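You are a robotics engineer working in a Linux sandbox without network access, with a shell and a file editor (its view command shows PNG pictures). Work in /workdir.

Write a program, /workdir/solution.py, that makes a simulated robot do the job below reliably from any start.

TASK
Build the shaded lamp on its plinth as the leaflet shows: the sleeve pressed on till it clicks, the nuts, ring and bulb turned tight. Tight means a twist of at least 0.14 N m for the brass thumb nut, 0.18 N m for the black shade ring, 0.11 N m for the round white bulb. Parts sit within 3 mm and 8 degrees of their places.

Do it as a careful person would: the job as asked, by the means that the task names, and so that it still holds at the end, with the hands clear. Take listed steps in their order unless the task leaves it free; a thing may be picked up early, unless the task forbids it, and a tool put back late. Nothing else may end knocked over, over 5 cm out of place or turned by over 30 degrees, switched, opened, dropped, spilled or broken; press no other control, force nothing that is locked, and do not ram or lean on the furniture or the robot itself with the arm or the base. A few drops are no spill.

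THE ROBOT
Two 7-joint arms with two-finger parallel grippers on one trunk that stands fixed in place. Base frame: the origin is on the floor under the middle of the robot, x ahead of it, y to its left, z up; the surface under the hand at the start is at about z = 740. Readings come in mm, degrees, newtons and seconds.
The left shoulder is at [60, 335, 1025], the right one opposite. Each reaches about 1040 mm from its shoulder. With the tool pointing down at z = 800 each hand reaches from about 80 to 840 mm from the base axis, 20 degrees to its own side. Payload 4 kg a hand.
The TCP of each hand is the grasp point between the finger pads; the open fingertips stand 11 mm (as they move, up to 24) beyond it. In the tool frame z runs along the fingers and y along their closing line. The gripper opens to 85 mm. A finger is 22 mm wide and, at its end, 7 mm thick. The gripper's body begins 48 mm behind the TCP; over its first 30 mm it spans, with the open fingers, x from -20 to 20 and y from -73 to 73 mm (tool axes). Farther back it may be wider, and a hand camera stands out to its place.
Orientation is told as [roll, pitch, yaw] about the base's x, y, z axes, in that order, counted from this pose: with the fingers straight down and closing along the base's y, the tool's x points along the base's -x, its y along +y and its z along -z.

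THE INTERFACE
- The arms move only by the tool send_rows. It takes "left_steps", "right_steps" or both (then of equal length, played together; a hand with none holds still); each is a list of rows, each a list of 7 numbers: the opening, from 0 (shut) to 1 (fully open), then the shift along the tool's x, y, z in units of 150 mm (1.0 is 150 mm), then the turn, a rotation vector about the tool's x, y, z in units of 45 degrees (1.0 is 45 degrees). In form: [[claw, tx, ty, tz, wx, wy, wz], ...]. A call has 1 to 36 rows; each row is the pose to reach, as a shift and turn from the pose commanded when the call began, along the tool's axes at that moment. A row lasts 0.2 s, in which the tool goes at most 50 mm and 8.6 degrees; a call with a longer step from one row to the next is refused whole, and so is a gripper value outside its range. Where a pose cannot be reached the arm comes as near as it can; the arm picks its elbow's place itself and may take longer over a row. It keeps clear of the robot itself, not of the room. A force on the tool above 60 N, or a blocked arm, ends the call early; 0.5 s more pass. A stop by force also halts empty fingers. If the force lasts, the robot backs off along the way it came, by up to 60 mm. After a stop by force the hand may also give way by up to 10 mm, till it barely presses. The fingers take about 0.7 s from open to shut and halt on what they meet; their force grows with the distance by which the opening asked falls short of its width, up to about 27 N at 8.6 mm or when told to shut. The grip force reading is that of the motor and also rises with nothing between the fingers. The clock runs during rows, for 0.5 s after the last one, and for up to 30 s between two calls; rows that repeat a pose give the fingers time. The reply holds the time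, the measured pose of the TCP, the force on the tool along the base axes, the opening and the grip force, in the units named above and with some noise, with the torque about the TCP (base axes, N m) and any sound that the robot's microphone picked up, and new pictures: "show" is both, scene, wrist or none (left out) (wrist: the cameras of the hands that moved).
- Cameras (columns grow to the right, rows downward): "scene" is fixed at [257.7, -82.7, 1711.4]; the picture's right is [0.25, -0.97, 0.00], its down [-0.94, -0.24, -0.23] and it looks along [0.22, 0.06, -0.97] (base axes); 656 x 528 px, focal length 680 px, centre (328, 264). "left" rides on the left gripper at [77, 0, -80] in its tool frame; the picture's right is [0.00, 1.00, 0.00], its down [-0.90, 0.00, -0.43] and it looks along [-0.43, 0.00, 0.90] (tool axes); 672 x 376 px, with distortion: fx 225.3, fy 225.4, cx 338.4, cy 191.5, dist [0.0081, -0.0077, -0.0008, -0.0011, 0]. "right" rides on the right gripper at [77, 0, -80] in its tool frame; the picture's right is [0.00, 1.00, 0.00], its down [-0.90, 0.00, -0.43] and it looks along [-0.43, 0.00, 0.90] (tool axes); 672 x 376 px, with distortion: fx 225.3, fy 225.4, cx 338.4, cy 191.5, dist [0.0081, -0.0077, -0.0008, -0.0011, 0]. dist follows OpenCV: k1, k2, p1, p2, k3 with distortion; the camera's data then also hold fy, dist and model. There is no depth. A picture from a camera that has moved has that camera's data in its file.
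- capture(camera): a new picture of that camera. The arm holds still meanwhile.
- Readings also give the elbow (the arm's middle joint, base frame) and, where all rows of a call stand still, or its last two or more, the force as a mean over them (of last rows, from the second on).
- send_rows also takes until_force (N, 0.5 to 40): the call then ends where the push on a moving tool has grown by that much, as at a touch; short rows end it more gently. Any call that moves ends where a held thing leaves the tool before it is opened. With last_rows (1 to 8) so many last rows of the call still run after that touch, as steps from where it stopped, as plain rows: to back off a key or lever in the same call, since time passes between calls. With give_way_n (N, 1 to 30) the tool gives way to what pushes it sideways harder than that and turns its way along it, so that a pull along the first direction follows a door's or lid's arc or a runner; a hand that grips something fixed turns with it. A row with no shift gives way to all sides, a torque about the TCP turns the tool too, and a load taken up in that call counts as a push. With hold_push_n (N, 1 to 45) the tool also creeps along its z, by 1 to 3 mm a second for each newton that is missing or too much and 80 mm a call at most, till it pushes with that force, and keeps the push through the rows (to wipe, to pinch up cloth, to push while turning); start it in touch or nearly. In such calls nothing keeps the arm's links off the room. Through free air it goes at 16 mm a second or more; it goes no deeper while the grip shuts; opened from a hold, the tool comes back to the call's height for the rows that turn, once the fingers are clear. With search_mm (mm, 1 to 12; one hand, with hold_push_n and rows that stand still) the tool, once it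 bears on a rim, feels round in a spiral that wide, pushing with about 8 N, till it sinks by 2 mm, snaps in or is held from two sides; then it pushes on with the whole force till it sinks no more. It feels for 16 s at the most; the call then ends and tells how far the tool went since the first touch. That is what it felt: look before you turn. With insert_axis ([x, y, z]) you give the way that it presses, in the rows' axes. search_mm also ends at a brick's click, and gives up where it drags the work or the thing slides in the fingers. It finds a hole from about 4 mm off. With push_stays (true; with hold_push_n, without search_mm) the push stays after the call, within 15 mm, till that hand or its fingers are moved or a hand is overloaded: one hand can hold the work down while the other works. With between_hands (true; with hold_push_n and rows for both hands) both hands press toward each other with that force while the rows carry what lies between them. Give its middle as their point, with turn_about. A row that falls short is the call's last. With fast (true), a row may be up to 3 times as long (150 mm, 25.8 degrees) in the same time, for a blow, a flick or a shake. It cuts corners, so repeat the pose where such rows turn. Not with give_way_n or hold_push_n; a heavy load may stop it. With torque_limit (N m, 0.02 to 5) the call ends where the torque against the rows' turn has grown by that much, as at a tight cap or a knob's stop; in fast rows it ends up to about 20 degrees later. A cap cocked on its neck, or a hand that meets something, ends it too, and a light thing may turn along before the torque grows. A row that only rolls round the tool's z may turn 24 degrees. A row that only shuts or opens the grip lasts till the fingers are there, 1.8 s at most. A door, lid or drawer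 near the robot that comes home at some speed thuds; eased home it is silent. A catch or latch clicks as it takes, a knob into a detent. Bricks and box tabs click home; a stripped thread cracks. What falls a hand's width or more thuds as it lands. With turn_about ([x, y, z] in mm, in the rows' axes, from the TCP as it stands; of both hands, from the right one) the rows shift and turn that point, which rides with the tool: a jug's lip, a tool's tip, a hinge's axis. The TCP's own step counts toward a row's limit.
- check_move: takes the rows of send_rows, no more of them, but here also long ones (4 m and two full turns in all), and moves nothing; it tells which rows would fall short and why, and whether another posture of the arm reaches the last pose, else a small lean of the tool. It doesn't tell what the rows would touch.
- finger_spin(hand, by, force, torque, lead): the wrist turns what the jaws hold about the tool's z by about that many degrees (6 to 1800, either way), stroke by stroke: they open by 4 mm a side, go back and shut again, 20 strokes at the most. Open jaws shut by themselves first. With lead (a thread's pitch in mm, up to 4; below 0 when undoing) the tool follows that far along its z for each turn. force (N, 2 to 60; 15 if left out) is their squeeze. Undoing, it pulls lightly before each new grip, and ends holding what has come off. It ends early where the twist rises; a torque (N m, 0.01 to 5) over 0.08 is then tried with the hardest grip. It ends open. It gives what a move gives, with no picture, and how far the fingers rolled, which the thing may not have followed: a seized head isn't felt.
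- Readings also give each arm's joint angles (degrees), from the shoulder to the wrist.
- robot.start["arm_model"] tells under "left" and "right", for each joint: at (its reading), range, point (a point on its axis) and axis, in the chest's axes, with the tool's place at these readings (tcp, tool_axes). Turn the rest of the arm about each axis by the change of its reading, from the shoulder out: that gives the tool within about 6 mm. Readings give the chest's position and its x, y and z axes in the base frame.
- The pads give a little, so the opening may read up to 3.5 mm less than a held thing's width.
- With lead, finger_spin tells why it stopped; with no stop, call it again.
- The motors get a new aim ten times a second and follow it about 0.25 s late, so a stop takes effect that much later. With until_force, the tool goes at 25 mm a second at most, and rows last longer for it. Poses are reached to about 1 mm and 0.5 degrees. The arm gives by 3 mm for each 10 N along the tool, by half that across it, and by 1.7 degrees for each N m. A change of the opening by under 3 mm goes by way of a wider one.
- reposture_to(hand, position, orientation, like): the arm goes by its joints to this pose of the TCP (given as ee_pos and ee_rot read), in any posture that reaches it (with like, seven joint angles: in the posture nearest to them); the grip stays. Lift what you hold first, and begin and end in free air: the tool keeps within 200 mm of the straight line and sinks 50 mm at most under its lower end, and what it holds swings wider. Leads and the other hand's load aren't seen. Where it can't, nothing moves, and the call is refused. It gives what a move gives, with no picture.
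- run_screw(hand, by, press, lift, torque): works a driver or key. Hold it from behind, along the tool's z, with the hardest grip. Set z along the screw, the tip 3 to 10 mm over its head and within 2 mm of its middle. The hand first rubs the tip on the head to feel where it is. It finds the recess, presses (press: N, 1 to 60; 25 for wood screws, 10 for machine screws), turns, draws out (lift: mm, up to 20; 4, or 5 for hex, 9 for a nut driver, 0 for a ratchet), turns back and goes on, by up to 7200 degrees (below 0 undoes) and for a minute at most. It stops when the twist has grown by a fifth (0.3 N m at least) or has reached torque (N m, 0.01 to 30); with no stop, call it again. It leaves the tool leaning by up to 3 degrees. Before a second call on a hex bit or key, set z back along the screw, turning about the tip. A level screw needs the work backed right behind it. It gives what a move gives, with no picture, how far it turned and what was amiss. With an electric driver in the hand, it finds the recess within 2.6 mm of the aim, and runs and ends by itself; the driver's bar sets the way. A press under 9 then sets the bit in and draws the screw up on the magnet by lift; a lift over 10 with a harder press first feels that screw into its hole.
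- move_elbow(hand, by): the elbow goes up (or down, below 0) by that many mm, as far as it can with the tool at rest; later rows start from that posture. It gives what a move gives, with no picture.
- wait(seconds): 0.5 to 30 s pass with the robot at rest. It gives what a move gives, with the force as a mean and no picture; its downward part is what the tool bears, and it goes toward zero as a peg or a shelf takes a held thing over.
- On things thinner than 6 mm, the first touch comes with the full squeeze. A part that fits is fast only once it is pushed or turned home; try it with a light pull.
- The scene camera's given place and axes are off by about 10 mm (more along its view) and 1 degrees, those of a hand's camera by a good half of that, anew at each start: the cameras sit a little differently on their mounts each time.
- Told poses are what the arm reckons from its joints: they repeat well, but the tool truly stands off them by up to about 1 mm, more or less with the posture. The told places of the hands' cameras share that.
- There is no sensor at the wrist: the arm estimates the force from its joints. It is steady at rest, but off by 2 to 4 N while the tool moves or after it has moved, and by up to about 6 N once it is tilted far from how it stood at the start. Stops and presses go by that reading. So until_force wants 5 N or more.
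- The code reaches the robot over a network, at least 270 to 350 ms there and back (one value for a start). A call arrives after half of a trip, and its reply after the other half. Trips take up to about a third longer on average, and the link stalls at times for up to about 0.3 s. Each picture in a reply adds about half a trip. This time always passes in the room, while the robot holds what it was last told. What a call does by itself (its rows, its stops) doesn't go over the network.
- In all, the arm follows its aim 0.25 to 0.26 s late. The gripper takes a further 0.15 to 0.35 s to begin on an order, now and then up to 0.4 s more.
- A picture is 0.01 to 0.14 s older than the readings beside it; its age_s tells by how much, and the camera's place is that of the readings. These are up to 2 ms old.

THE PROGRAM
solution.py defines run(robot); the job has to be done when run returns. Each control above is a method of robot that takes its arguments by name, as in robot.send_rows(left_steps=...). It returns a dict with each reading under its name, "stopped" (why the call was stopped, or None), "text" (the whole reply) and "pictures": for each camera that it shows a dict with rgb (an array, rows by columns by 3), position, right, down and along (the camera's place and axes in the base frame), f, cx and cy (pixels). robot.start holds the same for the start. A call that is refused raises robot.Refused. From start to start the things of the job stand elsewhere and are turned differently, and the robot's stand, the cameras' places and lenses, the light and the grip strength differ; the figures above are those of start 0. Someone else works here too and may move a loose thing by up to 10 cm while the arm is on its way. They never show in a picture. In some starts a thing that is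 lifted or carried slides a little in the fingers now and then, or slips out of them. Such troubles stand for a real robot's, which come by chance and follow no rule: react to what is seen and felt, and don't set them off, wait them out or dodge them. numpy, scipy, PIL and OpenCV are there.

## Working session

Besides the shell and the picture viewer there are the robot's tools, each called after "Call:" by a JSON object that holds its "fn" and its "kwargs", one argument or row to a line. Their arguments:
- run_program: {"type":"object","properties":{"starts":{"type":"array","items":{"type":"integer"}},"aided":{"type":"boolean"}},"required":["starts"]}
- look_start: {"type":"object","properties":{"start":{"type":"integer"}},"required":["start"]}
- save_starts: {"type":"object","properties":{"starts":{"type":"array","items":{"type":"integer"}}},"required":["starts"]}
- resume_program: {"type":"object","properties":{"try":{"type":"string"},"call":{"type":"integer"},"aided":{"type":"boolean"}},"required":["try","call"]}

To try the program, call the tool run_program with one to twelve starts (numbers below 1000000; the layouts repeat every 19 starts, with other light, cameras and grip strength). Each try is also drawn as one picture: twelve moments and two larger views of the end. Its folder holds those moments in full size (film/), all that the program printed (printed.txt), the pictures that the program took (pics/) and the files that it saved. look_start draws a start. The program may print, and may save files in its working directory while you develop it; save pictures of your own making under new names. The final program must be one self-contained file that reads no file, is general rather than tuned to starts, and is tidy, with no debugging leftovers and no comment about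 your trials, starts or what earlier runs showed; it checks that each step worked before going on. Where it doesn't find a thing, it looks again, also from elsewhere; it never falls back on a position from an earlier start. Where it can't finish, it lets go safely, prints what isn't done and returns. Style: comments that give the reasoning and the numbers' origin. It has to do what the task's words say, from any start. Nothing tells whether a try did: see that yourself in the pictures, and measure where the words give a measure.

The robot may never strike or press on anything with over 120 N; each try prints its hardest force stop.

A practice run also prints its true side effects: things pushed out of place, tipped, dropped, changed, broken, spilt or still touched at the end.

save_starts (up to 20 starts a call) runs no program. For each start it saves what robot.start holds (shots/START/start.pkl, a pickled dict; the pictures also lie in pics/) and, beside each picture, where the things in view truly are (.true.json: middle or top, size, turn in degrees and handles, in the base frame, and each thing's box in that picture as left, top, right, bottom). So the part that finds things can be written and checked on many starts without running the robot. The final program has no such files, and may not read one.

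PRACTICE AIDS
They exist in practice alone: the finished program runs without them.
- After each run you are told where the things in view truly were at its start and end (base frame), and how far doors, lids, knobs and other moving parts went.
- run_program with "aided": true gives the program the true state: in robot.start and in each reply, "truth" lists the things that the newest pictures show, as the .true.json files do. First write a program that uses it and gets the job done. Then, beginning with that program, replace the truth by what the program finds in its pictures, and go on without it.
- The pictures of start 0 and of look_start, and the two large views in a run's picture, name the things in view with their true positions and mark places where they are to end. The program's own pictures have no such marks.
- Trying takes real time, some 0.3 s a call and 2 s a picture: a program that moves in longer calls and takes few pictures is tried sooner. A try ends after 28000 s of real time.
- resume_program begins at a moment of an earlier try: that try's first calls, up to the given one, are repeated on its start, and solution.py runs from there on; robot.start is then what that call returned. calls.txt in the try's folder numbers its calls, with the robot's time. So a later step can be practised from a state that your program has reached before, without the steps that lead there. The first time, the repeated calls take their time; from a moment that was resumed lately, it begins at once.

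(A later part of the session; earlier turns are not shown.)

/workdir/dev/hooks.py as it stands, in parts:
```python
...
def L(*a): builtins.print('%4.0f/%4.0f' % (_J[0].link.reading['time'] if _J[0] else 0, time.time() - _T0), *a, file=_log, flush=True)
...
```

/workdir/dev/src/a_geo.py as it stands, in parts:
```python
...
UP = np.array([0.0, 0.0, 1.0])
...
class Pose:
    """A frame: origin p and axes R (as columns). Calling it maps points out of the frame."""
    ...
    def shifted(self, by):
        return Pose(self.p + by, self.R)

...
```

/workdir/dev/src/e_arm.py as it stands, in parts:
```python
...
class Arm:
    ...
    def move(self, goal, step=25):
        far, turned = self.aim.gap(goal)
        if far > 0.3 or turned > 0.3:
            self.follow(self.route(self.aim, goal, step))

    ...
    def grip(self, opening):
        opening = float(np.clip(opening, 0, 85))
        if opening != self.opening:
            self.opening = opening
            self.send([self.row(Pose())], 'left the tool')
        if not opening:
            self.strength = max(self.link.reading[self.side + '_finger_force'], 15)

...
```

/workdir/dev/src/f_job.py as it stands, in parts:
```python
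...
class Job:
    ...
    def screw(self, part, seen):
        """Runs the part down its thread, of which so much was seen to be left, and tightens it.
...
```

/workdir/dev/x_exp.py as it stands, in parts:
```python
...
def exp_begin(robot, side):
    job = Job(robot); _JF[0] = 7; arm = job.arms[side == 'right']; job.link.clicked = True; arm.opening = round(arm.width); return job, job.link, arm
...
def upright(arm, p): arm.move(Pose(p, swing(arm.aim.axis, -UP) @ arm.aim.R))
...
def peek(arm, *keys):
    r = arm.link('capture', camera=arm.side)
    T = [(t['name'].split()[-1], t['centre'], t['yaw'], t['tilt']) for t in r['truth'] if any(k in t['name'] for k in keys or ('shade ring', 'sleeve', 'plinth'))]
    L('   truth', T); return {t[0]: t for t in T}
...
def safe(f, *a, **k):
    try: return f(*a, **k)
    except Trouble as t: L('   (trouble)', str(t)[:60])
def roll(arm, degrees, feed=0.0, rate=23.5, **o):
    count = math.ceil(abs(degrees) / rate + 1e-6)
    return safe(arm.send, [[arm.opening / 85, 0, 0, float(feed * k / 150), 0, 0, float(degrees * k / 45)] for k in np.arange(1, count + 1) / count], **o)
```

```bash
cd /workdir; cat dev/hooks.py dev/x_exp.py w/e4.py dev/lg.sh dev/mk.sh; cat runs/023_start114/log.txt | tail -90
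```

```text
# ======== development hooks
import builtins, time, os, traceback, pickle, resource
_log = open('log.txt', 'w'); _T0 = time.time(); _J = [None]
def L(*a): builtins.print('%4.0f/%4.0f' % (_J[0].link.reading['time'] if _J[0] else 0, time.time() - _T0), *a, file=_log, flush=True)
def print(*a): L('##', *a); builtins.print(*[str(x)[:110] for x in a])
def r1(x): return np.round(x, 1).tolist()
_KEY = {'plinth': 'lamp plinth', 'holder': 'porcelain', 'thumb nut': 'thumb nut', 'insert': 'contact insert', 'sleeve': 'sleeve', 'shade': 'enamel', 'shade ring': 'shade ring', 'bulb': 'white bulb'}
_TR = {}
def vs(part, pose):
    if pose is None: return 'NONE'
    c = pose(part.shape.height / 2 * UP); s = f'{r1(c)} tilt {pose.tilt:.0f}'
    T = [t for t in _TR.get('now', []) if _KEY[part.name] in t['name']]
    if T:
        t = min(T, key=lambda t: np.linalg.norm(c - t['centre'])); s += f" | err {r1(c - t['centre'])} true tilt {t['tilt']}"
    return s
_call = Link.__call__; _N = [0]; _JF = [5]
def call(self, control, **kw):
    try: r = _call(self, control, **kw)
    except Trouble as t: L('  REFUSED', t); raise
    _N[0] += 1
    if r.get('truth'): _TR['now'] = r['truth']
    side = kw.get('hand') or kw.get('camera') or ('left' if 'left_steps' in kw else 'right')
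    ex = [x[:170] for x in r['text'].split('\n') if not x.startswith(('left_', 'right_', 'time', 'chest', 'left joints', 'right joints', 'every row', 'stopped'))]
    if control == 'check_move':
        if ex: L('   check', ex)
    elif control == 'capture': L('   pic', side)
    else:
        g = self.reading; rows = kw.get(side + '_steps', [])
        L(f'   {_N[0]} {side[0].upper()} {control if control != "send_rows" else len(rows)}', 'f%d' % kw['until_force'] if 'until_force' in kw else '', g[side + '_ee_pos'], g[side + '_ee_rot'], 'F', g[side + '_ft_force'], 'Tz', g[side + '_torque'][2], 'w', g[side + '_grip_width'], g[side + '_finger_force'], 'j', np.round(g[side + '_joint angles']).astype(int).tolist()[_JF[0]:], (r['stopped'] or '').replace('the force on the tool changed by as much as was asked', 'TOUCH').replace('the commanded pose', 'cmd')[11:110], ex or '')
    return r
Link.__call__ = call
_send = Arm.send
def send(self, rows, *a, **o):
    told = self.aim @ Pose(np.multiply(rows[-1][1:4], 150), turn(rows[-1][4:], 45))
    r = _send(self, rows, *a, **o); _E.append(self.pose.p - told.p)
    if not r and np.linalg.norm(_E[-1]) > 1.5: L('      off', r1(_E[-1]))
    return r
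_E = []; Arm.send = send
_fit = fit; _F = [None]
def fit(shape, pose, views, *a, **k):
    r = _fit(shape, pose, views, *a, **k); _F[0] = r; _F.append(r); del _F[1:-6]; return r
_locate = locate
def locate(part, views, bench, others, places):
    t = time.time(); p = _locate(part, views, bench, others, places)
    L('  locate', part.name, places.shape[:2], vs(part, p), '%.1fs' % (time.time() - t)); return p
def hook(name, before=None, after=None):
    f = getattr(Job, name)
    def g(self, *a, **k):
        L(' >', name, *[x.name for x in a if isinstance(x, Part)])
        s = before(self, *a) if before else None
        try: r = f(self, *a, **k)
        except Trouble as t: L(' !', name, t); raise
        if after: L(' <', name, after(self, r, s, *a))
        return r
    setattr(Job, name, g)
hook('survey', after=lambda j, r, s: f'board {r1(j.bench.board.p)} foot {j.bench.foot.round(2)} mounts {[r1(a.mount) for a in j.arms]} plinth {r1(j.plinth.pose.p)}')
hook('plan', after=lambda j, p, s, part: f'{p.arm.side} final {p.final} lean {angle(p.grasp.axis, -UP):.0f} grasp {r1(p.grasp.p)} open {p.opening:.0f} picktilt {angle((p.start @ p.grasp).axis, -UP):.0f} posture {r1(p.arm.posture(p.start @ p.grasp))} -> {r1(p.goal.p)} tilt {p.goal.tilt:.0f} posture {r1(p.arm.posture(p.goal @ p.grasp))}')
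hook('find_lamp', before=lambda j, part, *a: j.base_of(part).pose, after=lambda j, r, s, part, *a: f'{j.base_of(part).name} moved {r1(j.base_of(part).pose.p - s.p)} {s.gap(j.base_of(part).pose)[1]:.2f}deg share {_F[0][1]:.2f} n {_F[0][2]:.0f} ' + vs(j.base_of(part), j.base_of(part).pose))
hook('see_held', before=lambda j, v: j.arm.in_hand, after=lambda j, r, s, v: f'moved {r1(j.arm.in_hand(j.arm.held.shape.middle) - s(j.arm.held.shape.middle))} {angle(s.axis, j.arm.in_hand.axis):.1f}deg shares {[round(float(f[1]), 2) for f in _F[-4:]]} ' + vs(j.arm.held, j.arm.pose @ j.arm.in_hand))
hook('inspect', after=lambda j, r, s, part: f'left {r if r is None else round(float(r), 1)} shares {[round(float(f[1]), 2) for f in _F[-3:]]} ' + vs(part, part.pose))
hook('screw', after=lambda j, r, s, part, *a: f'tight {part.tight} left {part.left:.1f}')
for _n in ('pick_up', 'put_on', 'set_down', 'recover', 'look_round', 'click_home', 'straighten'): hook(_n)
def _state(j):
    P = lambda p: None if p is None else (p.p, p.R)
    return dict(board=P(j.bench.board), foot=j.bench.foot, things=[(P(t.pose), t.placed, t.home, t.left, t.tight) for t in [j.plinth] + j.parts], arm=j.arms.index(j.arm),
                arms=[(a.mount, a.mat, P(a.aim), a.opening, a.strength) for a in j.arms], clicked=j.link.clicked, n=_N[0])
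def _load(j, f):
    s = pickle.load(open(f, 'rb')); P = lambda p: None if p is None else Pose(*p); b = P(s['board']); _N[0] = s['n']
    y = np.linspace(-100, 100, 40); j.bench = Bench(b, b(np.c_[s['foot'][0] + s['foot'][1] * y + 50 * math.tan(math.radians(36)), y, 0 * y + 50]))
    for t, (p, *r) in zip([j.plinth] + j.parts, s['things']): t.pose = P(p); t.placed, t.home, t.left, t.tight = r
    for a, (m, mat, aim, o, st) in zip(j.arms, s['arms']): a.mount, a.mat, a.aim, a.opening, a.strength = m, mat, P(aim), o, st
    j.arm, j.link.clicked = j.arms[s['arm']], s['clicked']
_mount = Job.mount
def mount(self, part):
    pickle.dump(_state(self), open(f'state_{_N[0]}.pkl', 'wb')); L('=== mount', part.name, 'at call', _N[0]); _mount(self, part)
Job.mount = mount
_init = Job.__init__
def init(self, robot): _init(self, robot); _J[0] = self
Job.__init__ = init
_run = run
def run(robot):
    try: _run(robot)
    except Exception: L(traceback.format_exc()); builtins.print(traceback.format_exc()[-600:])
    L('aim error median', np.median(np.abs(_E), 0).round(2))

# ---- experiment helpers
def exp_begin(robot, side):
    job = Job(robot); _JF[0] = 7; arm = job.arms[side == 'right']; job.link.clicked = True; arm.opening = round(arm.width); return job, job.link, arm
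def spin(arm, **k):
    L('spin', k); r = arm.link('finger_spin', hand=arm.side, **k); arm.aim = arm.pose; arm.opening = min(arm.width, 85); return r
def upright(arm, p): arm.move(Pose(p, swing(arm.aim.axis, -UP) @ arm.aim.R))
def j7(arm): return arm.out * arm.link.reading[arm.side + '_joint angles'][6]
def peek(arm, *keys):
    r = arm.link('capture', camera=arm.side)
    T = [(t['name'].split()[-1], t['centre'], t['yaw'], t['tilt']) for t in r['truth'] if any(k in t['name'] for k in keys or ('shade ring', 'sleeve', 'plinth'))]
    L('   truth', T); return {t[0]: t for t in T}
def resnap(arm):
    for k in range(4):
        if arm.link.clicked: return
        L('RESNAP'); arm.grip(arm.width + 8); arm.aim = p = arm.pose; arm.grip(0); arm.move(p.shifted(12 * UP), 3); arm.feel(p.shifted(-1 * UP), 10, 2)
        if not arm.link.clicked: arm.feel(p.shifted(-7 * UP), 18, 1)
        arm.grip(arm.width + 8); arm.move(p); L('clicked', arm.link.clicked)
def safe(f, *a, **k):
    try: return f(*a, **k)
    except Trouble as t: L('   (trouble)', str(t)[:60])
def roll(arm, degrees, feed=0.0, rate=23.5, **o):
    count = math.ceil(abs(degrees) / rate + 1e-6)
    return safe(arm.send, [[arm.opening / 85, 0, 0, float(feed * k / 150), 0, 0, float(degrees * k / 45)] for k in np.arange(1, count + 1) / count], **o)
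def _run(robot):
    job = Job(robot); _JF[0] = 6
    s = pickle.load(open('/workdir/w/survey114.pkl', 'rb')); b = Pose(*s['board']); y = np.linspace(-100, 100, 40)
    job.bench = Bench(b, b(np.c_[s['foot'][0] + s['foot'][1] * y + 50 * math.tan(math.radians(36)), y, 0 * y + 50]))
    for t, (n, p) in zip([job.plinth] + job.parts, s['things']): t.pose = Pose(*p)
    for a, m, mat in zip(job.arms, s['mounts'], s['mats']): a.mount, a.mat, a.opening = m, mat, round(a.width)
    job.plinth.pose.p[:2] = 575.5, -40
    for p in job.parts[:-1]: p.pose = job.seat(p); p.placed = True; p.home = p is not job.parts[-2]
    ring, bulb = job.parts[-2:]; ring.left = 7.8; ring.pose = ring.pose.shifted(8 * UP); job.link.clicked = True
    for part in (ring, bulb):
        for attempt in range(3):
            try:
                if attempt: job.recover()
                job.mount(part); break
            except Trouble as t: print(t)
        peek(job.arm, 'shade ring', 'sleeve', 'bulb')
_roll = Arm.roll
def roll_(self, *a, **k):
    r = _roll(self, *a, **k)
    if a[0] > 0 and a[0] != 4: L('   rolled', round(r), 'of', round(a[0])); peek(self, 'shade ring', 'sleeve', 'bulb')
    return r
Arm.roll = roll_
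#!/bin/bash
# lg.sh RUN_startS [from_time to_time]: short log (no moves) or full log between robot times
f=/workdir/runs/$1/log.txt
if [ -z "$2" ]; then grep -v -E '^ *[0-9]+/ *[0-9]+ +([0-9]+ [LR] |pic|> (plan|find_lamp|see_held|look_round|inspect|put_on|screw))' $f | sed -E 's/^ *([0-9]+)\/ *[0-9]+ +/\1 /; s/, /,/g; s/true tilt/tt/' | cut -c1-${W:-200}
else awk -F/ -v a=$2 -v b=$3 '$1+0>=a && $1+0<=b' $f | grep -v -E ' pic |> (plan|find_lamp|see_held)' | sed -E 's/^ *([0-9]+)\/ *[0-9]+ +/\1 /; s/, /,/g; s/true tilt/tt/; s/hand\): //' | cut -c1-${W:-260}; fi
#!/bin/bash
# mk.sh [extra files]: solution.py = sources + extras
cd /workdir; cat dev/src/*.py "$@" > solution.py; python -c "import ast;ast.parse(open('solution.py').read())" && wc -l solution.py
 807/ 274  < find_lamp sleeve moved [-0.4, -0.3, 0.0] 0.00deg share 0.50 n 240 [574.0, -39.4, 808.2] tilt 0 | err [-1.0, 0.6, -0.8] true tilt 0
 807/ 274  < inspect left 10.3 shares [0.36, 0.67, 0.67] [574.0, -39.4, 848.4] tilt 0 | err [-1.0, 0.6, 1.4] true tilt 0
 807/ 274 ## the sleeve's catch let go
 807/ 274  > recover
 809/ 275    92 R 1  [573.8, -39.1, 932.4] [0.0, 0.1, 119.9] F [2.3, 0.7, 3.6] Tz -0.25 w 60.8 0.0 j [-65]  
 809/ 275  > straighten
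 811/ 278    93 R 3  [574.1, -38.7, 999.2] [0.0, 0.1, 119.9] F [0.8, -0.7, 2.2] Tz -0.11 w 60.8 0.1 j [-69]  
 822/ 288    94 R reposture_to  [399.6, -259.5, 1059.5] [0.0, 8.2, -25.1] F [2.0, -0.6, 0.8] Tz -0.34 w 60.8 0.0 j [140]  
 822/ 288 === mount bulb at call 94
 822/ 288  > click_home
 822/ 288  > inspect bulb
 826/ 291    95 R 7  [542.7, -96.5, 933.2] [0.0, -0.1, -29.9] F [0.5, 0.9, 0.6] Tz -0.43 w 60.8 0.1 j [110]  
 826/ 291       off [1.2, -0.9, 0.8]
 826/ 292    pic right
 828/ 294    97 R 4  [606.8, 16.4, 932.7] [-0.2, -0.1, -29.9] F [1.1, 0.0, 1.4] Tz 0.01 w 60.8 0.1 j [108]  
 828/ 295    pic right
 830/ 297    99 R 2  [574.2, -38.7, 931.6] [0.0, -0.1, -29.9] F [0.8, -0.2, 1.6] Tz -0.11 w 60.8 0.0 j [108]  
 830/ 299    pic right
 830/ 299  > find_lamp bulb
 830/ 299  < find_lamp sleeve moved [-0.3, -0.3, 0.0] 0.00deg share 0.46 n 222 [573.7, -39.7, 808.2] tilt 0 | err [-1.3, 0.3, -0.8] true tilt 0
 830/ 299  < inspect left 10.1 shares [0.24, 0.41, 0.61] [573.7, -39.7, 848.2] tilt 0 | err [-1.3, 0.3, 1.2] true tilt 0
 833/ 301    101 R 1  [574.4, -38.8, 932.9] [0.0, -0.1, -29.9] F [0.8, -0.6, 0.8] Tz -0.2 w 53.6 0.1 j [108]  
 834/ 302    102 R 1  [573.5, -39.9, 926.2] [0.0, -0.1, -29.9] F [0.5, 1.1, 1.8] Tz -0.05 w 53.6 0.0 j [108]  
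 838/ 306    103 R 17 f9 [573.6, -40.5, 875.3] [0.0, -0.1, -29.9] F [-0.3, -1.9, 3.0] Tz -0.08 w 53.6 0.1 j [106]  
 840/ 310    104 R 1  [574.0, -40.4, 876.0] [0.0, -0.1, -29.9] F [-0.2, -1.5, 4.8] Tz -0.05 w 44.8 26.7 j [106]  
 842/ 314    105 R 4  [573.3, -40.0, 887.4] [0.0, -0.1, -29.9] F [-0.3, -0.1, -0.3] Tz -0.16 w 44.8 26.5 j [106]  
 844/ 318    106 R 7 f12 [574.2, -39.7, 876.0] [0.0, -0.2, -29.9] F [-0.1, 2.0, 5.7] Tz -0.25 w 44.8 26.4 j [106]  
 844/ 318       off [0.5, -0.0, 2.9]
 846/ 324    107 R 7 f18 [574.4, -39.3, 875.0] [-0.1, -0.3, -29.9] F [-0.6, 1.8, 14.2] Tz -0.14 w 44.8 26.6 j [106]  
 846/ 324       off [0.7, 0.4, 8.9]
 849/ 330    108 R 1  [574.3, -39.4, 874.9] [-0.2, -0.3, -29.9] F [0.7, 2.2, 2.6] Tz -0.07 w 52.8 0.1 j [106]  
 849/ 330       off [0.6, 0.3, 8.8]
 850/ 331    109 R 2  [573.6, -39.7, 906.1] [0.2, 0.0, -30.0] F [1.8, 2.7, 1.3] Tz -0.07 w 52.8 0.0 j [107]  
 850/ 331  > inspect bulb
 851/ 333    110 R 1  [573.8, -39.6, 906.7] [0.2, -0.1, -29.9] F [1.6, 2.8, 2.2] Tz -0.07 w 60.1 0.0 j [107]  
 853/ 335    111 R 4  [606.1, 16.3, 932.6] [0.1, -0.1, -29.9] F [-0.1, -0.8, 1.4] Tz -0.14 w 60.1 0.0 j [108]  
 853/ 336    pic right
 856/ 339    113 R 4  [542.0, -95.3, 933.0] [0.0, -0.1, -29.9] F [0.6, 0.1, 1.5] Tz -0.13 w 60.1 0.0 j [109]  
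 856/ 340    pic right
 858/ 342    115 R 2  [573.6, -40.8, 933.4] [0.0, -0.1, -29.9] F [1.1, 0.4, 1.1] Tz -0.09 w 60.1 0.0 j [108]  
 858/ 342       off [-0.1, -1.1, 1.0]
 858/ 344    pic right
 858/ 344  > find_lamp bulb
 858/ 344  < find_lamp sleeve moved [-0.2, 0.4, 0.0] 0.00deg share 0.50 n 248 [573.5, -39.3, 808.2] tilt 0 | err [-1.5, -0.3, 0.2] true tilt 0
 858/ 344  < inspect left 8.9 shares [0.27, 0.54, 0.61] [573.5, -39.3, 847.0] tilt 0 | err [-1.5, -0.3, 1.0] true tilt 0
 858/ 344 ## the sleeve's catch let go
 858/ 344  > recover
 860/ 346    117 R 1  [573.5, -40.7, 933.2] [0.0, -0.1, -29.9] F [0.7, 0.3, 1.2] Tz -0.03 w 60.1 0.1 j [108]  
 860/ 346  > straighten
 862/ 347    118 R 3  [573.3, -40.5, 1000.3] [0.1, -0.1, -29.9] F [1.6, 1.0, 0.8] Tz -0.05 w 60.1 0.1 j [109]  
 865/ 350    119 R reposture_to  [400.4, -260.7, 1060.3] [0.1, 7.8, -24.9] F [2.7, -0.4, 2.0] Tz 0.0 w 60.1 0.0 j [140]  
 865/ 350 === mount bulb at call 119
 865/ 350  > click_home
 865/ 350  > inspect bulb
 867/ 352    120 R 7  [541.0, -95.0, 932.0] [-0.3, 0.5, -30.1] F [-0.4, -0.2, 1.7] Tz -0.24 w 60.1 0.1 j [109]  
 867/ 354    pic right
 869/ 355    122 R 4  [605.9, 16.8, 932.2] [0.0, 0.1, -30.1] F [0.3, -1.5, 4.4] Tz -0.19 w 60.1 0.1 j [108]  
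 869/ 357    pic right
 871/ 358    124 R 2  [572.4, -39.5, 932.4] [0.3, 0.0, -30.1] F [0.6, 0.6, 1.9] Tz -0.17 w 60.1 0.0 j [107]  
 871/ 359    pic right
 871/ 359  > find_lamp bulb
 871/ 360  < find_lamp sleeve moved [0.1, -0.2, 0.0] 0.00deg share 0.49 n 219 [573.6, -39.5, 808.2] tilt 0 | err [-1.4, -0.5, 0.2] true tilt 0
 871/ 360  < inspect left 9.0 shares [0.29, 0.56, 0.64] [573.6, -39.5, 847.1] tilt 0 | err [-1.4, -0.5, 1.1] true tilt 0
 873/ 362    126 R 1  [572.9, -39.4, 932.1] [0.1, 0.1, -30.1] F [0.6, -0.5, 2.3] Tz -0.16 w 52.8 0.0 j [107]  
 874/ 363    127 R 1  [573.9, -39.1, 924.0] [0.1, 0.1, -30.1] F [0.6, -0.4, 2.9] Tz 0.03 w 52.8 0.0 j [107]  
 878/ 367    128 R 17 f9 [573.9, -39.8, 873.2] [0.1, 0.1, -30.1] F [0.3, 1.2, 3.4] Tz 0.05 w 52.8 0.0 j [106]  
 880/ 371    129 R 1  [573.8, -39.7, 873.7] [-0.1, 0.0, -30.1] F [-0.5, 1.2, 3.5] Tz -0.03 w 44.8 27.0 j [106]  
 882/ 375    130 R 4  [573.6, -39.6, 885.3] [-0.1, 0.0, -30.1] F [1.4, 1.5, 1.5] Tz -0.26 w 44.8 26.7 j [106]  
 884/ 379    131 R 7 f12 [574.3, -38.8, 873.9] [-0.1, -0.1, -30.1] F [0.0, 0.4, 7.5] Tz 0.09 w 44.8 27.0 j [106]  
 884/ 379       off [0.7, 0.7, 1.9]
 886/ 385    132 R 7 f18 [574.2, -38.8, 873.8] [-0.1, -0.2, -30.1] F [-0.8, 1.0, 15.5] Tz -0.14 w 44.8 26.1 j [106]  
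 886/ 385       off [0.6, 0.7, 8.8]
 889/ 390    133 R 1  [574.1, -38.8, 873.8] [-0.1, -0.3, -30.1] F [0.3, 1.4, 3.7] Tz -0.1 w 52.8 0.2 j [106]  
 889/ 390       off [0.5, 0.7, 8.8]
 890/ 392    134 R 2  [573.7, -39.0, 903.9] [-0.1, 0.0, -30.1] F [0.3, -0.4, 0.9] Tz -0.11 w 52.8 0.1 j [106]  
 890/ 392  > inspect bulb
 892/ 393    135 R 1  [573.7, -39.0, 903.9] [-0.1, 0.0, -30.1] F [0.3, -0.4, 0.6] Tz -0.14 w 60.1 0.0 j [106]  
 894/ 395    136 R 4  [606.5, 17.2, 931.7] [-0.3, 0.1, -30.1] F [1.7, 0.3, 1.9] Tz -0.1 w 60.1 0.1 j [108]  
 894/ 396    pic right
 896/ 398    138 R 4  [540.2, -95.3, 931.5] [0.0, 0.0, -30.0] F [1.0, 2.2, -0.1] Tz -0.01 w 60.1 0.0 j [109]  
 896/ 399    pic right
 898/ 401    140 R 2  [574.1, -39.2, 932.7] [-0.1, 0.0, -30.1] F [0.0, -0.6, 2.0] Tz -0.23 w 60.1 0.0 j [107]  
 898/ 403    pic right
 898/ 403  > find_lamp bulb
 898/ 403  < find_lamp sleeve moved [0.1, 0.2, 0.0] 0.00deg share 0.51 n 231 [573.7, -39.2, 808.2] tilt 0 | err [-1.3, -0.2, 0.2] true tilt 0
 898/ 403  < inspect left 8.9 shares [0.29, 0.53, 0.61] [573.7, -39.2, 847.0] tilt 0 | err [-1.3, -0.2, 1.0] true tilt 0
 898/ 403 ## the sleeve's catch let go
 898/ 405    pic right
 898/ 405    truth [('sleeve', [575.0, -39.0, 808.0], 4.0, 0), ('ring', [575.0, -39.0, 813.0], -95.0, 0), ('bulb', [575.0, -39.0, 846.0], -39.0, 0)]
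 898/ 405 aim error median [0.26 0.32 0.36]
```

```bash
cd /workdir; sed -n 1,125p runs/023_start114/log.txt | grep -v ' pic ' | sed -E 's/^ *([0-9]+)\/ *[0-9]+ +/\1 /; s/, /,/g' | cut -c1-230; sed -n '326,335p;395,425p' runs/023_start114/calls.txt | cut -c1-200; ls runs/023_start114 runs/023_start114/pics | head -80
```

```text
650 === mount shade ring at call 0
650 > inspect shade ring
651 1 L 2  [608.0,16.8,874.8] [0.2,-0.4,150.0] F [0.0,0.4,-0.5] Tz 0.13 w 63.6 0.0 j [26]  
654 3 L 4  [543.5,-95.5,874.4] [0.1,-0.1,150.0] F [1.0,0.5,0.0] Tz 0.14 w 63.6 0.1 j [13]  
655 5 L 2  [575.4,-40.4,875.0] [0.4,0.0,150.0] F [0.3,0.5,0.0] Tz 0.15 w 63.6 0.0 j [20]  
655 > find_lamp shade ring
655 < find_lamp sleeve moved [-0.5,-0.1,0.0] 0.00deg share 0.42 n 475 [575.0,-40.1,808.2] tilt 0 | err [-1.0,-0.1,0.2] true tilt 0
655 < inspect left 7.7 shares [0.23,0.53,0.53] [574.9,-40.1,820.9] tilt 0 | err [-1.1,-0.1,-0.1] true tilt 0
655 > screw shade ring
657 7 L 1  [575.4,-40.4,875.1] [0.2,0.0,150.0] F [0.4,0.6,-0.1] Tz 0.06 w 63.6 0.2 j [20]  
658 8 L 1  [575.1,-40.2,864.2] [0.2,0.0,150.0] F [0.6,1.1,-0.7] Tz 0.15 w 63.6 0.1 j [21]  
661 9 L 8 f9 [575.1,-40.0,840.8] [0.2,-0.1,150.0] F [0.9,1.0,-0.9] Tz -0.02 w 63.6 0.1 j [22]  
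665 10 L 8  [574.6,-40.7,841.2] [0.1,-0.1,-38.4] F [0.2,1.2,0.2] Tz 0.19 w 63.6 0.1 j [-145]  
666 11 L 1  [574.8,-39.6,841.1] [0.2,0.0,-38.5] F [1.3,2.6,0.7] Tz 0.04 w 54.0 1.3 j [-145]  
671 12 L 14  [575.2,-39.5,839.1] [0.1,-0.2,13.6] F [-1.4,1.7,-2.0] Tz 0.15 w 54.5 2.1 j [103]  
671 rolled 308 of 308
671 truth [('sleeve',[576.0,-39.0,808.0],-142.0,0),('ring',[576.0,-39.0,818.0],-180.0,0),('bulb',[462.0,-290.0,791.0],-141.0,0)]
673 14 L 1  [575.2,-39.9,839.3] [0.1,-0.2,13.8] F [-0.7,0.5,-0.4] Tz 0.08 w 62.4 0.1 j [103]  
678 15 L 11  [574.5,-40.0,839.3] [0.2,-0.2,-92.9] F [-0.1,0.3,-0.6] Tz 0.24 w 62.4 0.0 j [-97]  
679 16 L 1  [574.5,-39.9,839.1] [0.1,-0.2,-93.2] F [-0.3,0.2,-0.4] Tz 0.17 w 62.4 0.1 j [-97]  
680 17 L 1  [575.7,-40.1,838.9] [0.1,0.3,-93.2] F [0.0,1.2,-0.8] Tz 0.19 w 56.0 5.5 j [-98]  
685 18 L 12  [575.1,-39.7,837.3] [0.2,0.1,6.0] F [0.3,0.0,-0.1] Tz 0.26 w 55.6 5.3 j [113]  
685 rolled 260 of 260
685 truth [('sleeve',[575.0,-39.0,808.0],-142.0,0),('ring',[575.0,-39.0,817.0],-80.0,0),('bulb',[462.0,-290.0,791.0],-141.0,0)]
687 20 L 1  [575.1,-39.7,837.4] [0.2,0.1,6.1] F [1.3,-0.3,-0.3] Tz 0.11 w 62.4 0.1 j [113]  
692 21 L 12  [575.2,-39.9,836.5] [-0.1,0.1,-90.4] F [0.7,0.4,-0.2] Tz 0.13 w 62.4 0.0 j [-102]  
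693 22 L 1  [575.1,-39.5,836.6] [-0.3,0.1,-90.6] F [0.1,1.0,0.3] Tz 0.11 w 54.7 2.5 j [-102]  
698 23 L 12  [575.4,-39.5,835.1] [0.2,0.0,4.4] F [-1.3,1.3,-0.4] Tz 0.2 w 54.0 1.9 j [113]  
698 rolled 265 of 265
698 truth [('sleeve',[575.0,-39.0,808.0],-143.0,0),('ring',[575.0,-39.0,815.0],20.0,0),('bulb',[462.0,-290.0,791.0],-141.0,0)]
700 25 L 1  [575.6,-39.6,835.2] [0.2,0.0,4.7] F [0.7,0.1,0.0] Tz 0.1 w 62.9 0.1 j [113]  
704 26 L 12  [574.8,-40.3,835.1] [-0.1,-0.1,-92.2] F [-0.1,0.4,0.0] Tz 0.12 w 62.9 0.0 j [-99]  
706 27 L 1  [575.3,-39.8,835.1] [0.0,-0.1,-92.3] F [-0.3,0.8,-0.1] Tz 0.06 w 55.2 10.3 j [-99]  
710 28 L 9  [575.2,-39.7,833.7] [-0.1,-0.1,65.5] F [-0.8,1.1,0.0] Tz 0.07 w 55.2 5.1 j [54]  
710 rolled 202 of 202
710 truth [('sleeve',[575.0,-39.0,808.0],-143.0,0),('ring',[575.0,-39.0,813.0],177.0,0),('bulb',[462.0,-290.0,791.0],-141.0,0)]
712 30 L 1  [575.3,-39.7,833.7] [-0.1,-0.2,65.5] F [-0.1,1.0,0.0] Tz 0.08 w 62.9 0.1 j [54]  
713 31 L 1  [575.2,-39.7,833.8] [-0.1,-0.2,65.5] F [-0.2,0.9,0.1] Tz 0.11 w 55.2 10.3 j [54]  
718 32 L 26  [575.3,-39.7,833.4] [-0.1,-0.1,8.6] F [0.8,0.8,0.0] Tz -0.1 w 55.2 9.6 j [109] row 16 (left hand): the torque grew by the amount asked; cmd is now the measured one 
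718 rolled 57 of 104
718 truth [('sleeve',[575.0,-40.0,808.0],-143.0,0),('ring',[575.0,-40.0,813.0],119.0,0),('bulb',[462.0,-290.0,791.0],-141.0,0)]
719 34 L 1  [575.6,-39.6,833.3] [-0.1,-0.1,5.4] F [0.4,0.8,-0.3] Tz 0.32 w 55.6 10.2 j [112]  
721 35 L 1  [575.5,-39.7,833.4] [-0.1,-0.1,4.8] F [-0.1,1.2,-0.3] Tz 0.05 w 62.9 0.1 j [112]  
722 36 L 1  [575.6,-39.7,833.3] [-0.1,-0.1,4.9] F [0.1,1.3,-0.2] Tz 0.07 w 62.9 0.1 j [112]  
723 37 L 2  [575.3,-40.1,873.6] [-0.1,-0.1,4.8] F [0.5,1.5,-0.6] Tz 0.17 w 62.9 0.1 j [114]  
723 < screw tight True left -0.1
723 > inspect shade ring
725 38 L 4  [607.6,-96.2,874.6] [0.1,0.2,30.1] F [-0.3,1.8,0.5] Tz 0.04 w 62.9 0.0 j [99]  
728 40 L 4  [542.5,15.5,874.5] [0.0,0.1,30.0] F [0.5,0.2,-0.5] Tz -0.02 w 62.9 0.0 j [85]  
730 42 L 2  [575.5,-39.4,875.1] [0.0,0.1,30.0] F [-0.7,2.0,-0.9] Tz 0.07 w 62.9 0.1 j [90]  
730 > find_lamp shade ring
730 < find_lamp sleeve moved [-1.4,0.0,0.0] 0.00deg share 0.37 n 502 [573.6,-40.1,808.2] tilt 0 | err [-1.4,-0.1,0.2] true tilt 0
730 < inspect left 0.1 shares [0.58,0.57,0.3] [573.6,-40.1,813.4] tilt 0 | err [-1.4,-0.1,0.4] true tilt 0
730 truth [('sleeve',[575.0,-40.0,808.0],-143.0,0),('ring',[575.0,-40.0,813.0],118.0,0),('bulb',[462.0,-290.0,791.0],-141.0,0)]
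730 === mount bulb at call 44
730 > pick_up bulb
730 > plan bulb
736 45 L 14  [379.4,438.9,1060.0] [0.0,0.2,69.8] F [1.1,0.1,0.5] Tz 0.29 w 62.9 0.2 j [97]  
736 < plan right final True lean 0 grasp [0.0,0.0,66.1] open 63 picktilt 0 posture [63.9,43.2,417.1] -> [573.6,-40.1,798.9] tilt 0 posture [58.2,67.9,610.8]
739 47 R 1  [380.9,-439.5,1059.7] [0.2,0.1,-69.9] F [1.2,-1.3,1.7] Tz -0.07 w 63.6 0.0 j [107]  
741 48 R 6  [398.1,-307.3,874.6] [-0.2,-0.2,-74.9] F [2.2,-0.9,1.6] Tz -0.26 w 63.6 0.0 j [66]  
743 50 R 4  [524.3,-274.0,874.0] [-0.1,0.0,-74.9] F [-2.0,1.2,0.9] Tz -0.18 w 63.6 0.0 j [66]  
745 52 R 2  [461.0,-291.0,873.9] [0.3,-0.1,-74.9] F [0.9,-0.1,0.6] Tz -0.17 w 63.6 0.0 j [65]  
745 locate bulb (10,10) [461.4,-291.0,791.9] tilt 0 | err [-0.6,-1.0,0.9] true tilt 0 0.9s
745 > plan bulb
745 < plan right final True lean 0 grasp [0.0,0.0,66.1] open 63 picktilt 0 posture [63.9,43.2,416.8] -> [573.6,-40.1,798.9] tilt 0 posture [58.2,67.9,610.8]
748 55 R 1  [461.5,-290.8,873.7] [0.1,-0.1,-74.9] F [0.5,-0.5,0.4] Tz -0.13 w 63.6 0.1 j [65]  
751 56 R 14 f9 [461.2,-291.1,818.7] [0.1,0.0,-75.4] F [0.1,-0.9,1.3] Tz -0.02 w 63.6 0.1 j [59]  
753 57 R 1  [461.9,-291.1,819.3] [0.1,-0.1,-75.4] F [0.2,-0.9,0.7] Tz -0.1 w 44.8 26.6 j [59]  
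753 > put_on bulb
757 58 R 15  [512.2,-57.6,913.0] [0.1,-0.2,-75.4] F [2.1,-0.2,0.2] Tz -0.22 w 44.8 27.2 j [47]  
757 off [1.5,-0.8,0.7]
760 60 R 6  [636.4,-23.2,912.3] [-0.1,0.0,-75.3] F [0.9,-0.9,0.2] Tz 0.02 w 44.8 26.8 j [61]  
762 62 R 3  [573.7,-41.2,912.3] [-0.1,0.1,-75.4] F [0.9,-1.2,2.1] Tz -0.09 w 44.8 26.3 j [53]  
762 > see_held
762 < see_held moved [0.1,-0.8,0.9] 0.0deg shares [0.52,0.51,0.39,0.48] [572.9,-41.3,884.6] tilt 0 | err [-1.1,-1.3,0.6] true tilt 0
762 > find_lamp bulb
762 < find_lamp sleeve moved [0.3,0.9,0.0] 0.00deg share 0.48 n 360 [573.9,-39.1,808.2] tilt 0 | err [-1.1,0.9,0.2] true tilt 0
764 64 R 1  [575.3,-39.2,899.9] [0.1,0.0,-74.8] F [2.4,-0.7,2.9] Tz -0.02 w 44.8 26.6 j [53]  
767 65 R 11 f6 [575.4,-39.0,878.2] [0.0,0.1,-74.9] F [0.8,0.8,2.8] Tz 0.17 w 44.8 26.5 j [52]  
768 66 R 1  [575.3,-39.0,878.1] [0.0,0.1,-74.8] F [1.0,0.5,3.2] Tz 0.2 w 52.8 0.0 j [52]  
770 67 R 3  [575.1,-38.8,913.9] [0.0,0.1,-74.8] F [0.1,0.3,1.4] Tz -0.24 w 52.8 0.1 j [54]  
770 > inspect bulb
771 68 R 1  [575.1,-38.8,913.8] [0.0,0.1,-74.8] F [0.0,0.3,1.5] Tz -0.2 w 60.1 0.1 j [54]  
773 69 R 4  [637.2,-22.2,932.0] [-0.2,0.2,-74.8] F [0.7,-1.8,1.2] Tz 0.0 w 60.1 0.0 j [63]  
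776 71 R 4  [511.3,-55.4,931.9] [0.0,0.1,-74.8] F [0.1,0.2,1.5] Tz -0.01 w 60.1 0.0 j [49]  
778 73 R 2  [574.6,-39.8,933.0] [0.0,0.1,-74.8] F [0.4,-0.7,0.1] Tz -0.21 w 60.1 0.1 j [55]  
778 > find_lamp bulb
778 < find_lamp sleeve moved [0.5,0.1,0.0] 0.00deg share 0.46 n 243 [574.4,-39.0,808.2] tilt 0 | err [-0.6,1.0,0.2] true tilt 0
778 < inspect left 9.1 shares [0.23,0.52,0.58] [574.4,-39.1,847.2] tilt 0 | err [-0.6,0.9,0.2] true tilt 0
778 > screw bulb
780 75 R 1  [574.6,-39.8,932.9] [0.0,0.1,-74.8] F [0.5,-0.5,0.3] Tz -0.15 w 52.8 0.0 j [55]  
781 76 R 1  [574.5,-39.3,924.9] [0.0,0.1,-74.8] F [1.6,-0.3,0.7] Tz -0.15 w 52.8 0.1 j [55]  
785 77 R 17 f9 [574.3,-39.0,874.0] [-0.1,0.1,-74.9] F [0.5,-0.2,1.8] Tz 0.01 w 52.8 0.1 j [52]  
788 78 R 5  [574.6,-38.9,874.1] [0.3,-0.1,22.6] F [1.1,-0.1,2.3] Tz -0.08 w 52.8 0.1 j [136]  
789 79 R 1  [575.0,-39.8,874.7] [0.2,-0.1,22.5] F [1.2,-1.2,2.5] Tz 0.02 w 44.8 1.1 j [136]  
794 80 R 13  [574.3,-39.2,871.9] [-0.2,-0.4,83.2] F [1.2,-0.9,1.7] Tz -0.13 w 44.8 1.6 j [-96]  ['heard: pop']
794 rolled 299 of 299
794 truth [('sleeve',[575.0,-39.0,809.0],4.0,0),('ring',[575.0,-39.0,814.0],-95.0,0),('bulb',[575.0,-39.0,847.0],-38.0,0)]
796 82 R 1  [574.5,-39.0,871.6] [-0.1,0.0,83.5] F [1.0,-0.6,2.4] Tz -0.04 w 52.4 0.0 j [-96]  
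798 83 R 1  [574.4,-39.0,871.7] [-0.1,0.0,83.5] F [0.7,-0.5,2.7] Tz -0.06 w 53.6 0.0 j [-96]  
800 84 R 2  [574.2,-40.0,911.6] [-0.2,0.0,83.5] F [0.6,-1.6,1.1] Tz -0.14 w 53.6 0.1 j [-98]  
800 < screw tight False left 6.0
326 648.2 s send_rows
327 648.5 s capture
328 650.0 s send_rows
329 651.2 s send_rows
330 651.6 s capture
331 653.6 s send_rows
332 653.9 s capture
333 655.3 s send_rows
334 655.6 s capture
335 657.3 s send_rows
395 769.6 s send_rows
396 771.0 s send_rows
397 772.6 s send_rows
398 773.0 s capture
399 775.5 s send_rows
400 775.8 s capture
401 777.9 s send_rows
402 778.2 s capture
403 780.2 s send_rows
404 781.2 s send_rows
405 785.4 s send_rows
406 788.0 s send_rows
407 789.4 s send_rows
408 794.5 s send_rows
409 794.9 s capture
410 796.2 s send_rows
411 798.4 s send_rows
412 799.6 s send_rows
413 801.0 s send_rows
414 803.3 s send_rows
415 803.6 s capture
416 805.4 s send_rows
417 805.7 s capture
418 807.1 s send_rows
419 807.4 s capture
420 809.0 s send_rows
421 811.1 s send_rows
422 822.5 s reposture_to
423 825.5 s send_rows
424 825.9 s capture
425 827.7 s send_rows
runs/023_start114:
calls.txt
film
film.png
log.txt
pics
printed.txt
solution.py
state_0.pkl
state_119.pkl
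state_44.pkl
state_94.pkl

runs/023_start114/pics:
376_left.json
376_left.png
378_left.json
378_left.png
380_left.json
380_left.png
387_left.json
387_left.png
394_left.json
394_left.png
399_left.json
399_left.png
404_left.json
404_left.png
408_left.json
408_left.png
415_left.json
415_left.png
417_left.json
417_left.png
419_left.json
419_left.png
420_left.json
420_left.png
425_right.json
425_right.png
427_right.json
427_right.png
429_right.json
429_right.png
435_right.json
435_right.png
438_right.json
438_right.png
440_right.json
440_right.png
447_right.json
447_right.png
449_right.json
449_right.png
451_right.json
451_right.png
458_right.json
458_right.png
465_right.json
465_right.png
467_right.json
467_right.png
469_right.json
469_right.png
474_right.json
474_right.png
476_right.json
476_right.png
478_right.json
478_right.png
491_right.json
491_right.png
493_right.json
493_right.png
495_right.json
495_right.png
500_right.json
500_right.png
502_right.json
502_right.png
```

```bash
cd /workdir; cat dev/src/c_view.py
```

```text
# ---------------------------------------------------------------- pictures

# Colours as ranges of redness, goldness and lightness: logarithms of ratios to the green mat
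# in the same camera, which takes out that camera's cast and gain.
COLOURS = {'mat': ((-0.4, 0.08), (-0.1, 0.25), (-0.8, 0.4)),
           'wood': ((0.36, 0.8), (-0.15, 0.1), (-0.9, 0.0)),
           'brass': ((0.05, 0.9), (0.1, 2), (-2, 1.5)),
           'beige': ((0.15, 0.7), (-0.13, 2), (-0.6, 1.3)),
           'black': ((-0.1, 0.6), (-0.4, 0.1), (-5, -0.4)),
           'white': ((0.03, 0.5), (-0.35, 0.02), (0.15, 3))}


def lookup(image, uv, how=cv2.INTER_LINEAR):
    """The image's values at a two-dimensional array of points."""
    return cv2.remap(image, np.float32(uv), None, how)


class View:
    """One picture, freed of its distortion, with the place it was taken from."""

    CELL = 4        # pixels, the grid of the map of what blocks the sight

    def __init__(self, picture, mount=np.zeros(6)):
        self.f = np.array([picture['f'], picture.get('fy', picture['f'])])
        self.centre = np.array([picture['cx'], picture['cy']])
        self.K = np.array([[self.f[0], 0, self.centre[0]], [0, self.f[1], self.centre[1]], [0, 0, 1]])
        self.size = picture['rgb'].shape[1::-1]
        source, _ = cv2.initUndistortRectifyMap(self.K, np.array(picture.get('dist', np.zeros(5)), float),
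                                                None, self.K, self.size, cv2.CV_32FC2)
        self.rgb = cv2.remap(np.ascontiguousarray(picture['rgb']), source, None, cv2.INTER_CUBIC,
                             borderMode=cv2.BORDER_REPLICATE)
        axes = np.array([picture['right'], picture['down'], picture['along']], float).T
        self.told = Pose(picture['position'], Rotation.from_matrix(axes).as_matrix())
        self.remount(mount)
        self.free = np.full((self.size[1] // self.CELL, self.size[0] // self.CELL), 1e4, np.float32)
        self.free[[0, -1]] = self.free[:, [0, -1]] = 0
        self.mat, self.maps = None, {}

    def remount(self, mount):
        """Corrects the told place by a shift and a turn in the camera's own axes."""
        self.pose = self.told @ Pose(mount[:3], turn(mount[3:], 1))

    def project(self, points):
        q = np.float32(points - self.pose.p) @ np.float32(self.K @ self.pose.R.T).T
        depth = np.maximum(q[..., 2], 1)
        return q[..., :2] / depth[..., None], depth

    def rays(self, uv):
        """Directions in the camera's axes, of depth 1."""
        return np.concatenate([(uv - self.centre) / self.f, np.ones_like(uv[..., :1])], -1)

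    def block(self, corners):
        """Notes that the sight ends at the convex body with these corners."""
        uv, depth = self.project(corners)
        shadow = np.zeros(self.free.shape, np.uint8)
        cv2.fillConvexPoly(shadow, cv2.convexHull(np.int32(uv[depth > 5] / self.CELL)), 1)
        shadow = cv2.dilate(shadow, np.ones((3, 3), np.uint8)) > 0
        self.free[shadow] = np.minimum(self.free[shadow], np.median(depth) - 10)

    def cell(self, uv):
        index = (uv / self.CELL).astype(int)
        return index[..., 1].clip(0, self.free.shape[0] - 1), index[..., 0].clip(0, self.free.shape[1] - 1)

    def sees(self, uv, depth):
        return (depth > 20) & (depth < self.free[self.cell(uv)])

    def colour(self, name):
        """How well each pixel agrees with one of COLOURS, from 0 to 255."""
        if name not in self.maps:
            r, g, b = np.moveaxis(np.log((cv2.GaussianBlur(np.float32(self.rgb), None, 0.8) + 6) / (self.mat + 6)), 2, 0)
            agreement = 255.0
            for value, (low, high), soft in zip((r - g, g - b - 0.55 * (r - g), (r + g + b) / 3),
                                                COLOURS[name], (0.1, 0.1, 0.3)):
                agreement = agreement * np.clip(np.minimum(value - low, high - value) / soft + 0.5, 0, 1)
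            self.maps[name] = np.uint8(agreement)
        return self.maps[name]

    def rough_edges(self, uv, normal):
        """Like the second measure of edges(), but on a blurred picture, and quick."""
        if 'edges' not in self.maps:
            soft = cv2.GaussianBlur(np.float32(self.rgb), None, 1.2)
            gx, gy = (cv2.Sobel(soft, -1, dx, 1 - dx, scale=0.125) for dx in (1, 0))
            xx, yy, xy = (gx * gx).sum(2), (gy * gy).sum(2), (gx * gy).sum(2)
            doubled = np.dstack([xx - yy, 2 * xy]) / (xx + yy + (2.5 + 0.01 * soft.sum(2)) ** 2)[..., None]
            self.maps['edges'] = np.int16(1000 * doubled)
        m, x, y = lookup(self.maps['edges'], uv), normal[..., 0], normal[..., 1]
        return (m[..., 0] * (x * x - y * y) + m[..., 1] * 2 * x * y) / 1000

    def edges(self, uv, normal):
        """By how much the colour changes faster across an edge than along it: as it is, and
        scaled to level off at 1 for clear edges, whatever their contrast."""
        if 'fine' not in self.maps:
            self.maps['fine'] = cv2.GaussianBlur(np.int16(self.rgb) * 16, None, 0.6)
        a, b, c, d = (np.float32(lookup(self.maps['fine'], uv + 0.5 * way, cv2.INTER_CUBIC)) / 16
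                      for way in (normal, -normal, normal[..., ::-1] * [1, -1], normal[..., ::-1] * [-1, 1]))
        across, along = ((a - b) ** 2).sum(-1), ((c - d) ** 2).sum(-1)
        faint = 3.2 + 0.013 * c.sum(-1)     # the grain, which grows with the brightness
        return across - along, (across - along) / (across + along + faint ** 2)

    def across(self, points, ways):
        """Where edge points fall in the picture, whether they are in sight, and the edge's normal."""
        uv, depth = self.project(points)
        along = unit(self.project(points + 0.5 * ways)[0] - uv)
        return uv, self.sees(uv, depth), np.stack([-along[..., 1], along[..., 0]], -1)


def calibrate(views):
    """The camera's error on its mount: the one that makes the rays to each spot, seen in two of
    the pictures, meet. Returns it and those spots, or None if too few were matched."""
    sift = cv2.SIFT_create(contrastThreshold=0.012, enable_precise_upscale=True)
    spots = []
    for view in views:
        keys, marks = sift.detectAndCompute(cv2.cvtColor(view.rgb, cv2.COLOR_RGB2GRAY), None)
        uv = np.array([k.pt for k in keys])
        use = (np.array([k.size for k in keys]) < 10) & view.sees(uv, 150)
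        spots.append((unit(view.rays(uv[use])), np.sqrt(marks / marks.sum(1, keepdims=True))[use]))
    pairs, rays = [], []
    for i, a in enumerate(views):
        for j, b in enumerate(views[:i]):
            alike = spots[i][1] @ spots[j][1].T
            best, top = alike.argmax(1), np.sort(alike, 1)[:, -2:]
            sure = (alike.argmax(0)[best] == np.arange(len(best))) & (1 - top[:, 1] < 0.64 * (1 - top[:, 0]))
            ra, rb = spots[i][0][sure], spots[j][0][best[sure]]
            wa, wb, base = ra @ a.told.R.T, rb @ b.told.R.T, b.told.p - a.told.p
            square = np.cross(wa, wb)
            size = (square ** 2).sum(1) + 1e-9
            ta, tb = ((np.cross(base, w) * square).sum(1) / size for w in (wb, wa))
            near = (abs(square @ base) < 25 * np.sqrt(size)) & (np.minimum(ta, tb) > 120) & (np.maximum(ta, tb) < 700)
            pairs += [(i, j)] * near.sum()
            rays.append(np.stack([ra[near], rb[near]], 1))
    if len(pairs) < 150:
        return None
    pairs, rays = np.array(pairs), np.vstack(rays)

    def sights(mount):
        for view in views:
            view.remount(mount)
        axes, places = np.array([v.pose.R for v in views]), np.array([v.pose.p for v in views])
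        return *np.einsum('npij,npj->pni', axes[pairs], rays), places[pairs[:, 0]], places[pairs[:, 1]]

    def misses(mount):
        wa, wb, a, b = sights(mount)
        spread = (np.cross(b - a, wa) ** 2 + np.cross(b - a, wb) ** 2).sum(1)
        return (np.cross(wa, wb) * (b - a)).sum(1) / np.sqrt(spread) * views[0].f[0]

    mount = np.zeros(6)
    for pixels in (3, 1, 0.4):
        mount = least_squares(misses, mount, loss='cauchy', f_scale=pixels).x
    wa, wb, a, b = sights(mount)
    square = np.cross(wa, wb)
    size = (square ** 2).sum(1) + 1e-9
    points = a + wa * ((np.cross(b - a, wb) * square).sum(1) / size)[:, None]
    return mount, points[(abs(misses(mount)) < 0.7) & (size > 0.15 ** 2)]


# ---------------------------------------------------------------- fitting a shape to pictures

def visible_outline(shape, pose, view, covers):
    """The rows of the shape's outline that are hidden neither by itself nor by the covers."""
    rows = shape.outline(pose.inverse()(view.pose.p))
    for cover in covers:
        into = cover.pose.inverse()
        points, eye = (into @ pose)(rows[:, :3]), into(view.pose.p)
        off = np.linalg.norm(np.cross(cover.shape.middle - points, unit(eye - points)), axis=1)
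        doubtful = np.flatnonzero(off < cover.shape.size)
        rows = np.delete(rows, doubtful[~cover.shape.in_sight(points[doubtful], eye)], 0)
    return rows


def fit(shape, pose, views, shift=(5, 5, 5), twist=(10, 10, 10), reach=4.0, covers=(), axes=np.eye(3)):
    """Moves the shape until its outline lies on the pictures' edges. shift (mm) and twist
    (degrees) say how far off the given pose may be, along and about these axes; reach is
    how far, in pixels, edges are first looked for. Returns the pose, the share of the outline
    that lies on an edge, and how much outline was in sight (about 1 for each 2 mm)."""
    both = np.kron(np.eye(2), axes)
    stiffness = both / np.r_[shift, np.radians(twist)] ** 2 @ both.T
    moved, share, amount = np.zeros(6), 0.0, 0.0
    for pixels in [reach, reach] + list(np.geomspace(reach, 1.5, 4)) + [1.5]:
        steps = np.arange(-math.ceil(2 * pixels) - 1, math.ceil(2 * pixels) + 2) / 2
        middle = pose(shape.middle)
        H, g, share, amount = stiffness.copy(), -stiffness @ moved, 0.0, 0.0
        for view in views:
            rows = visible_outline(shape, pose, view, covers)
            points = pose(rows[:, :3])
            uv, seen, normal = view.across(points, rows[:, 3:6] @ pose.R.T)
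            if seen.sum() < 5:
                continue
            points, uv, normal, weight = points[seen], uv[seen], normal[seen], rows[seen, 6]
            raw, clear = view.edges(uv[:, None] + normal[:, None] * steps[:, None], normal[:, None])
            raw = np.sqrt(np.maximum(raw, 0))
            before, here, after = raw[:, :-2], raw[:, 1:-1], raw[:, 2:]
            appeal = ((here >= before) & (here > after)) * here ** 0.5 * np.exp(-(steps[1:-1] / pixels) ** 2)
            pick = np.arange(len(uv)), appeal.argmax(1)
            bend = np.minimum(before[pick] - 2 * here[pick] + after[pick], -1e-6)
            off = steps[1:-1][pick[1]] + np.clip(0.25 * (before[pick] - after[pick]) / bend, -0.25, 0.25)
            trust = weight * (appeal[pick] > 0) * np.maximum(clear[:, 1:-1][pick], 0)
            share += trust @ np.exp(-(off / 0.9) ** 2)
            amount += weight.sum()
            # Pixels across the edge for each mm that a point moves. Neighbouring points err
            # together, so each counts as good to 1 pixel only.
            q = (points - view.pose.p) @ view.pose.R
            slope = normal * view.f / q[:, 2:]
            slope = np.c_[slope, -(slope * q[:, :2]).sum(1) / q[:, 2]] @ view.pose.R.T
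            J = np.c_[slope, np.cross(points - middle, slope)]
            trust /= 1 + (off / (0.4 * pixels)) ** 2
            H += (J.T * trust) @ J
            g += (J.T * trust) @ off
        step = np.linalg.solve(H, g)
        moved += step
        R = Rotation.from_rotvec(step[3:]).as_matrix() @ pose.R
        pose = Pose(middle + step[:3] - R @ shape.middle, R)
    return pose, share / max(amount, 1), amount


def best_fit(shape, pose, offsets, *how):
    """The best of several fits, for a pose that may be off by more than its edges are apart."""
    return max((fit(shape, pose.shifted(offset), *how) for offset in offsets), key=lambda f: f[1])
```

```bash
cd /workdir
cat > w/e5.py <<'EOF'
K = ('sleeve', 'bulb', 'plinth')
def resnap2(arm, z0):
    for lift, force in ((14, 18), (20, 25), (26, 30)):
        if arm.link.clicked: return
        L('RESNAP', lift, force); arm.grip(53); arm.aim = p = arm.pose; arm.grip(0); peek(arm, *K)
        arm.move(p.shifted(lift * UP), 3); peek(arm, *K)
        safe(arm.feel, p.shifted(-1 * UP), 10, 2); peek(arm, *K)
        if not arm.link.clicked: safe(arm.feel, p.shifted(-9 * UP), force, 1); peek(arm, *K)
        arm.grip(53); arm.move(p.shifted(3 * UP)); arm.move(p); L('clicked', arm.link.clicked)
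def _run(robot):
    job, link, arm = exp_begin(robot, 'right'); _JF[0] = 6
    peek(arm, *K)
    upright(arm, [575.0, -39.6, 874])
    arm.roll(-100 - arm.wound); peek(arm, *K)
    arm.grip(42.5); peek(arm, *K)
    for k in range(8):
        arm.roll(25, 3.6, 6); peek(arm, *K)
        if not link.clicked: break
    if link.clicked:
        for axis in (1, 0):
            base = arm.aim
            for d in (1, 2, 3, 0, -1, -2, -3, 0):
                L('offset', axis, d); arm.move(base @ Pose(d * np.eye(3)[axis]), 0.5); peek(arm, *K)
                if not link.clicked: break
            arm.move(base)
            if not link.clicked: break
    resnap2(arm, 0)
EOF
dev/mk.sh dev/hooks.py dev/x_exp.py w/e5.py
```

```text
1659 solution.py
```

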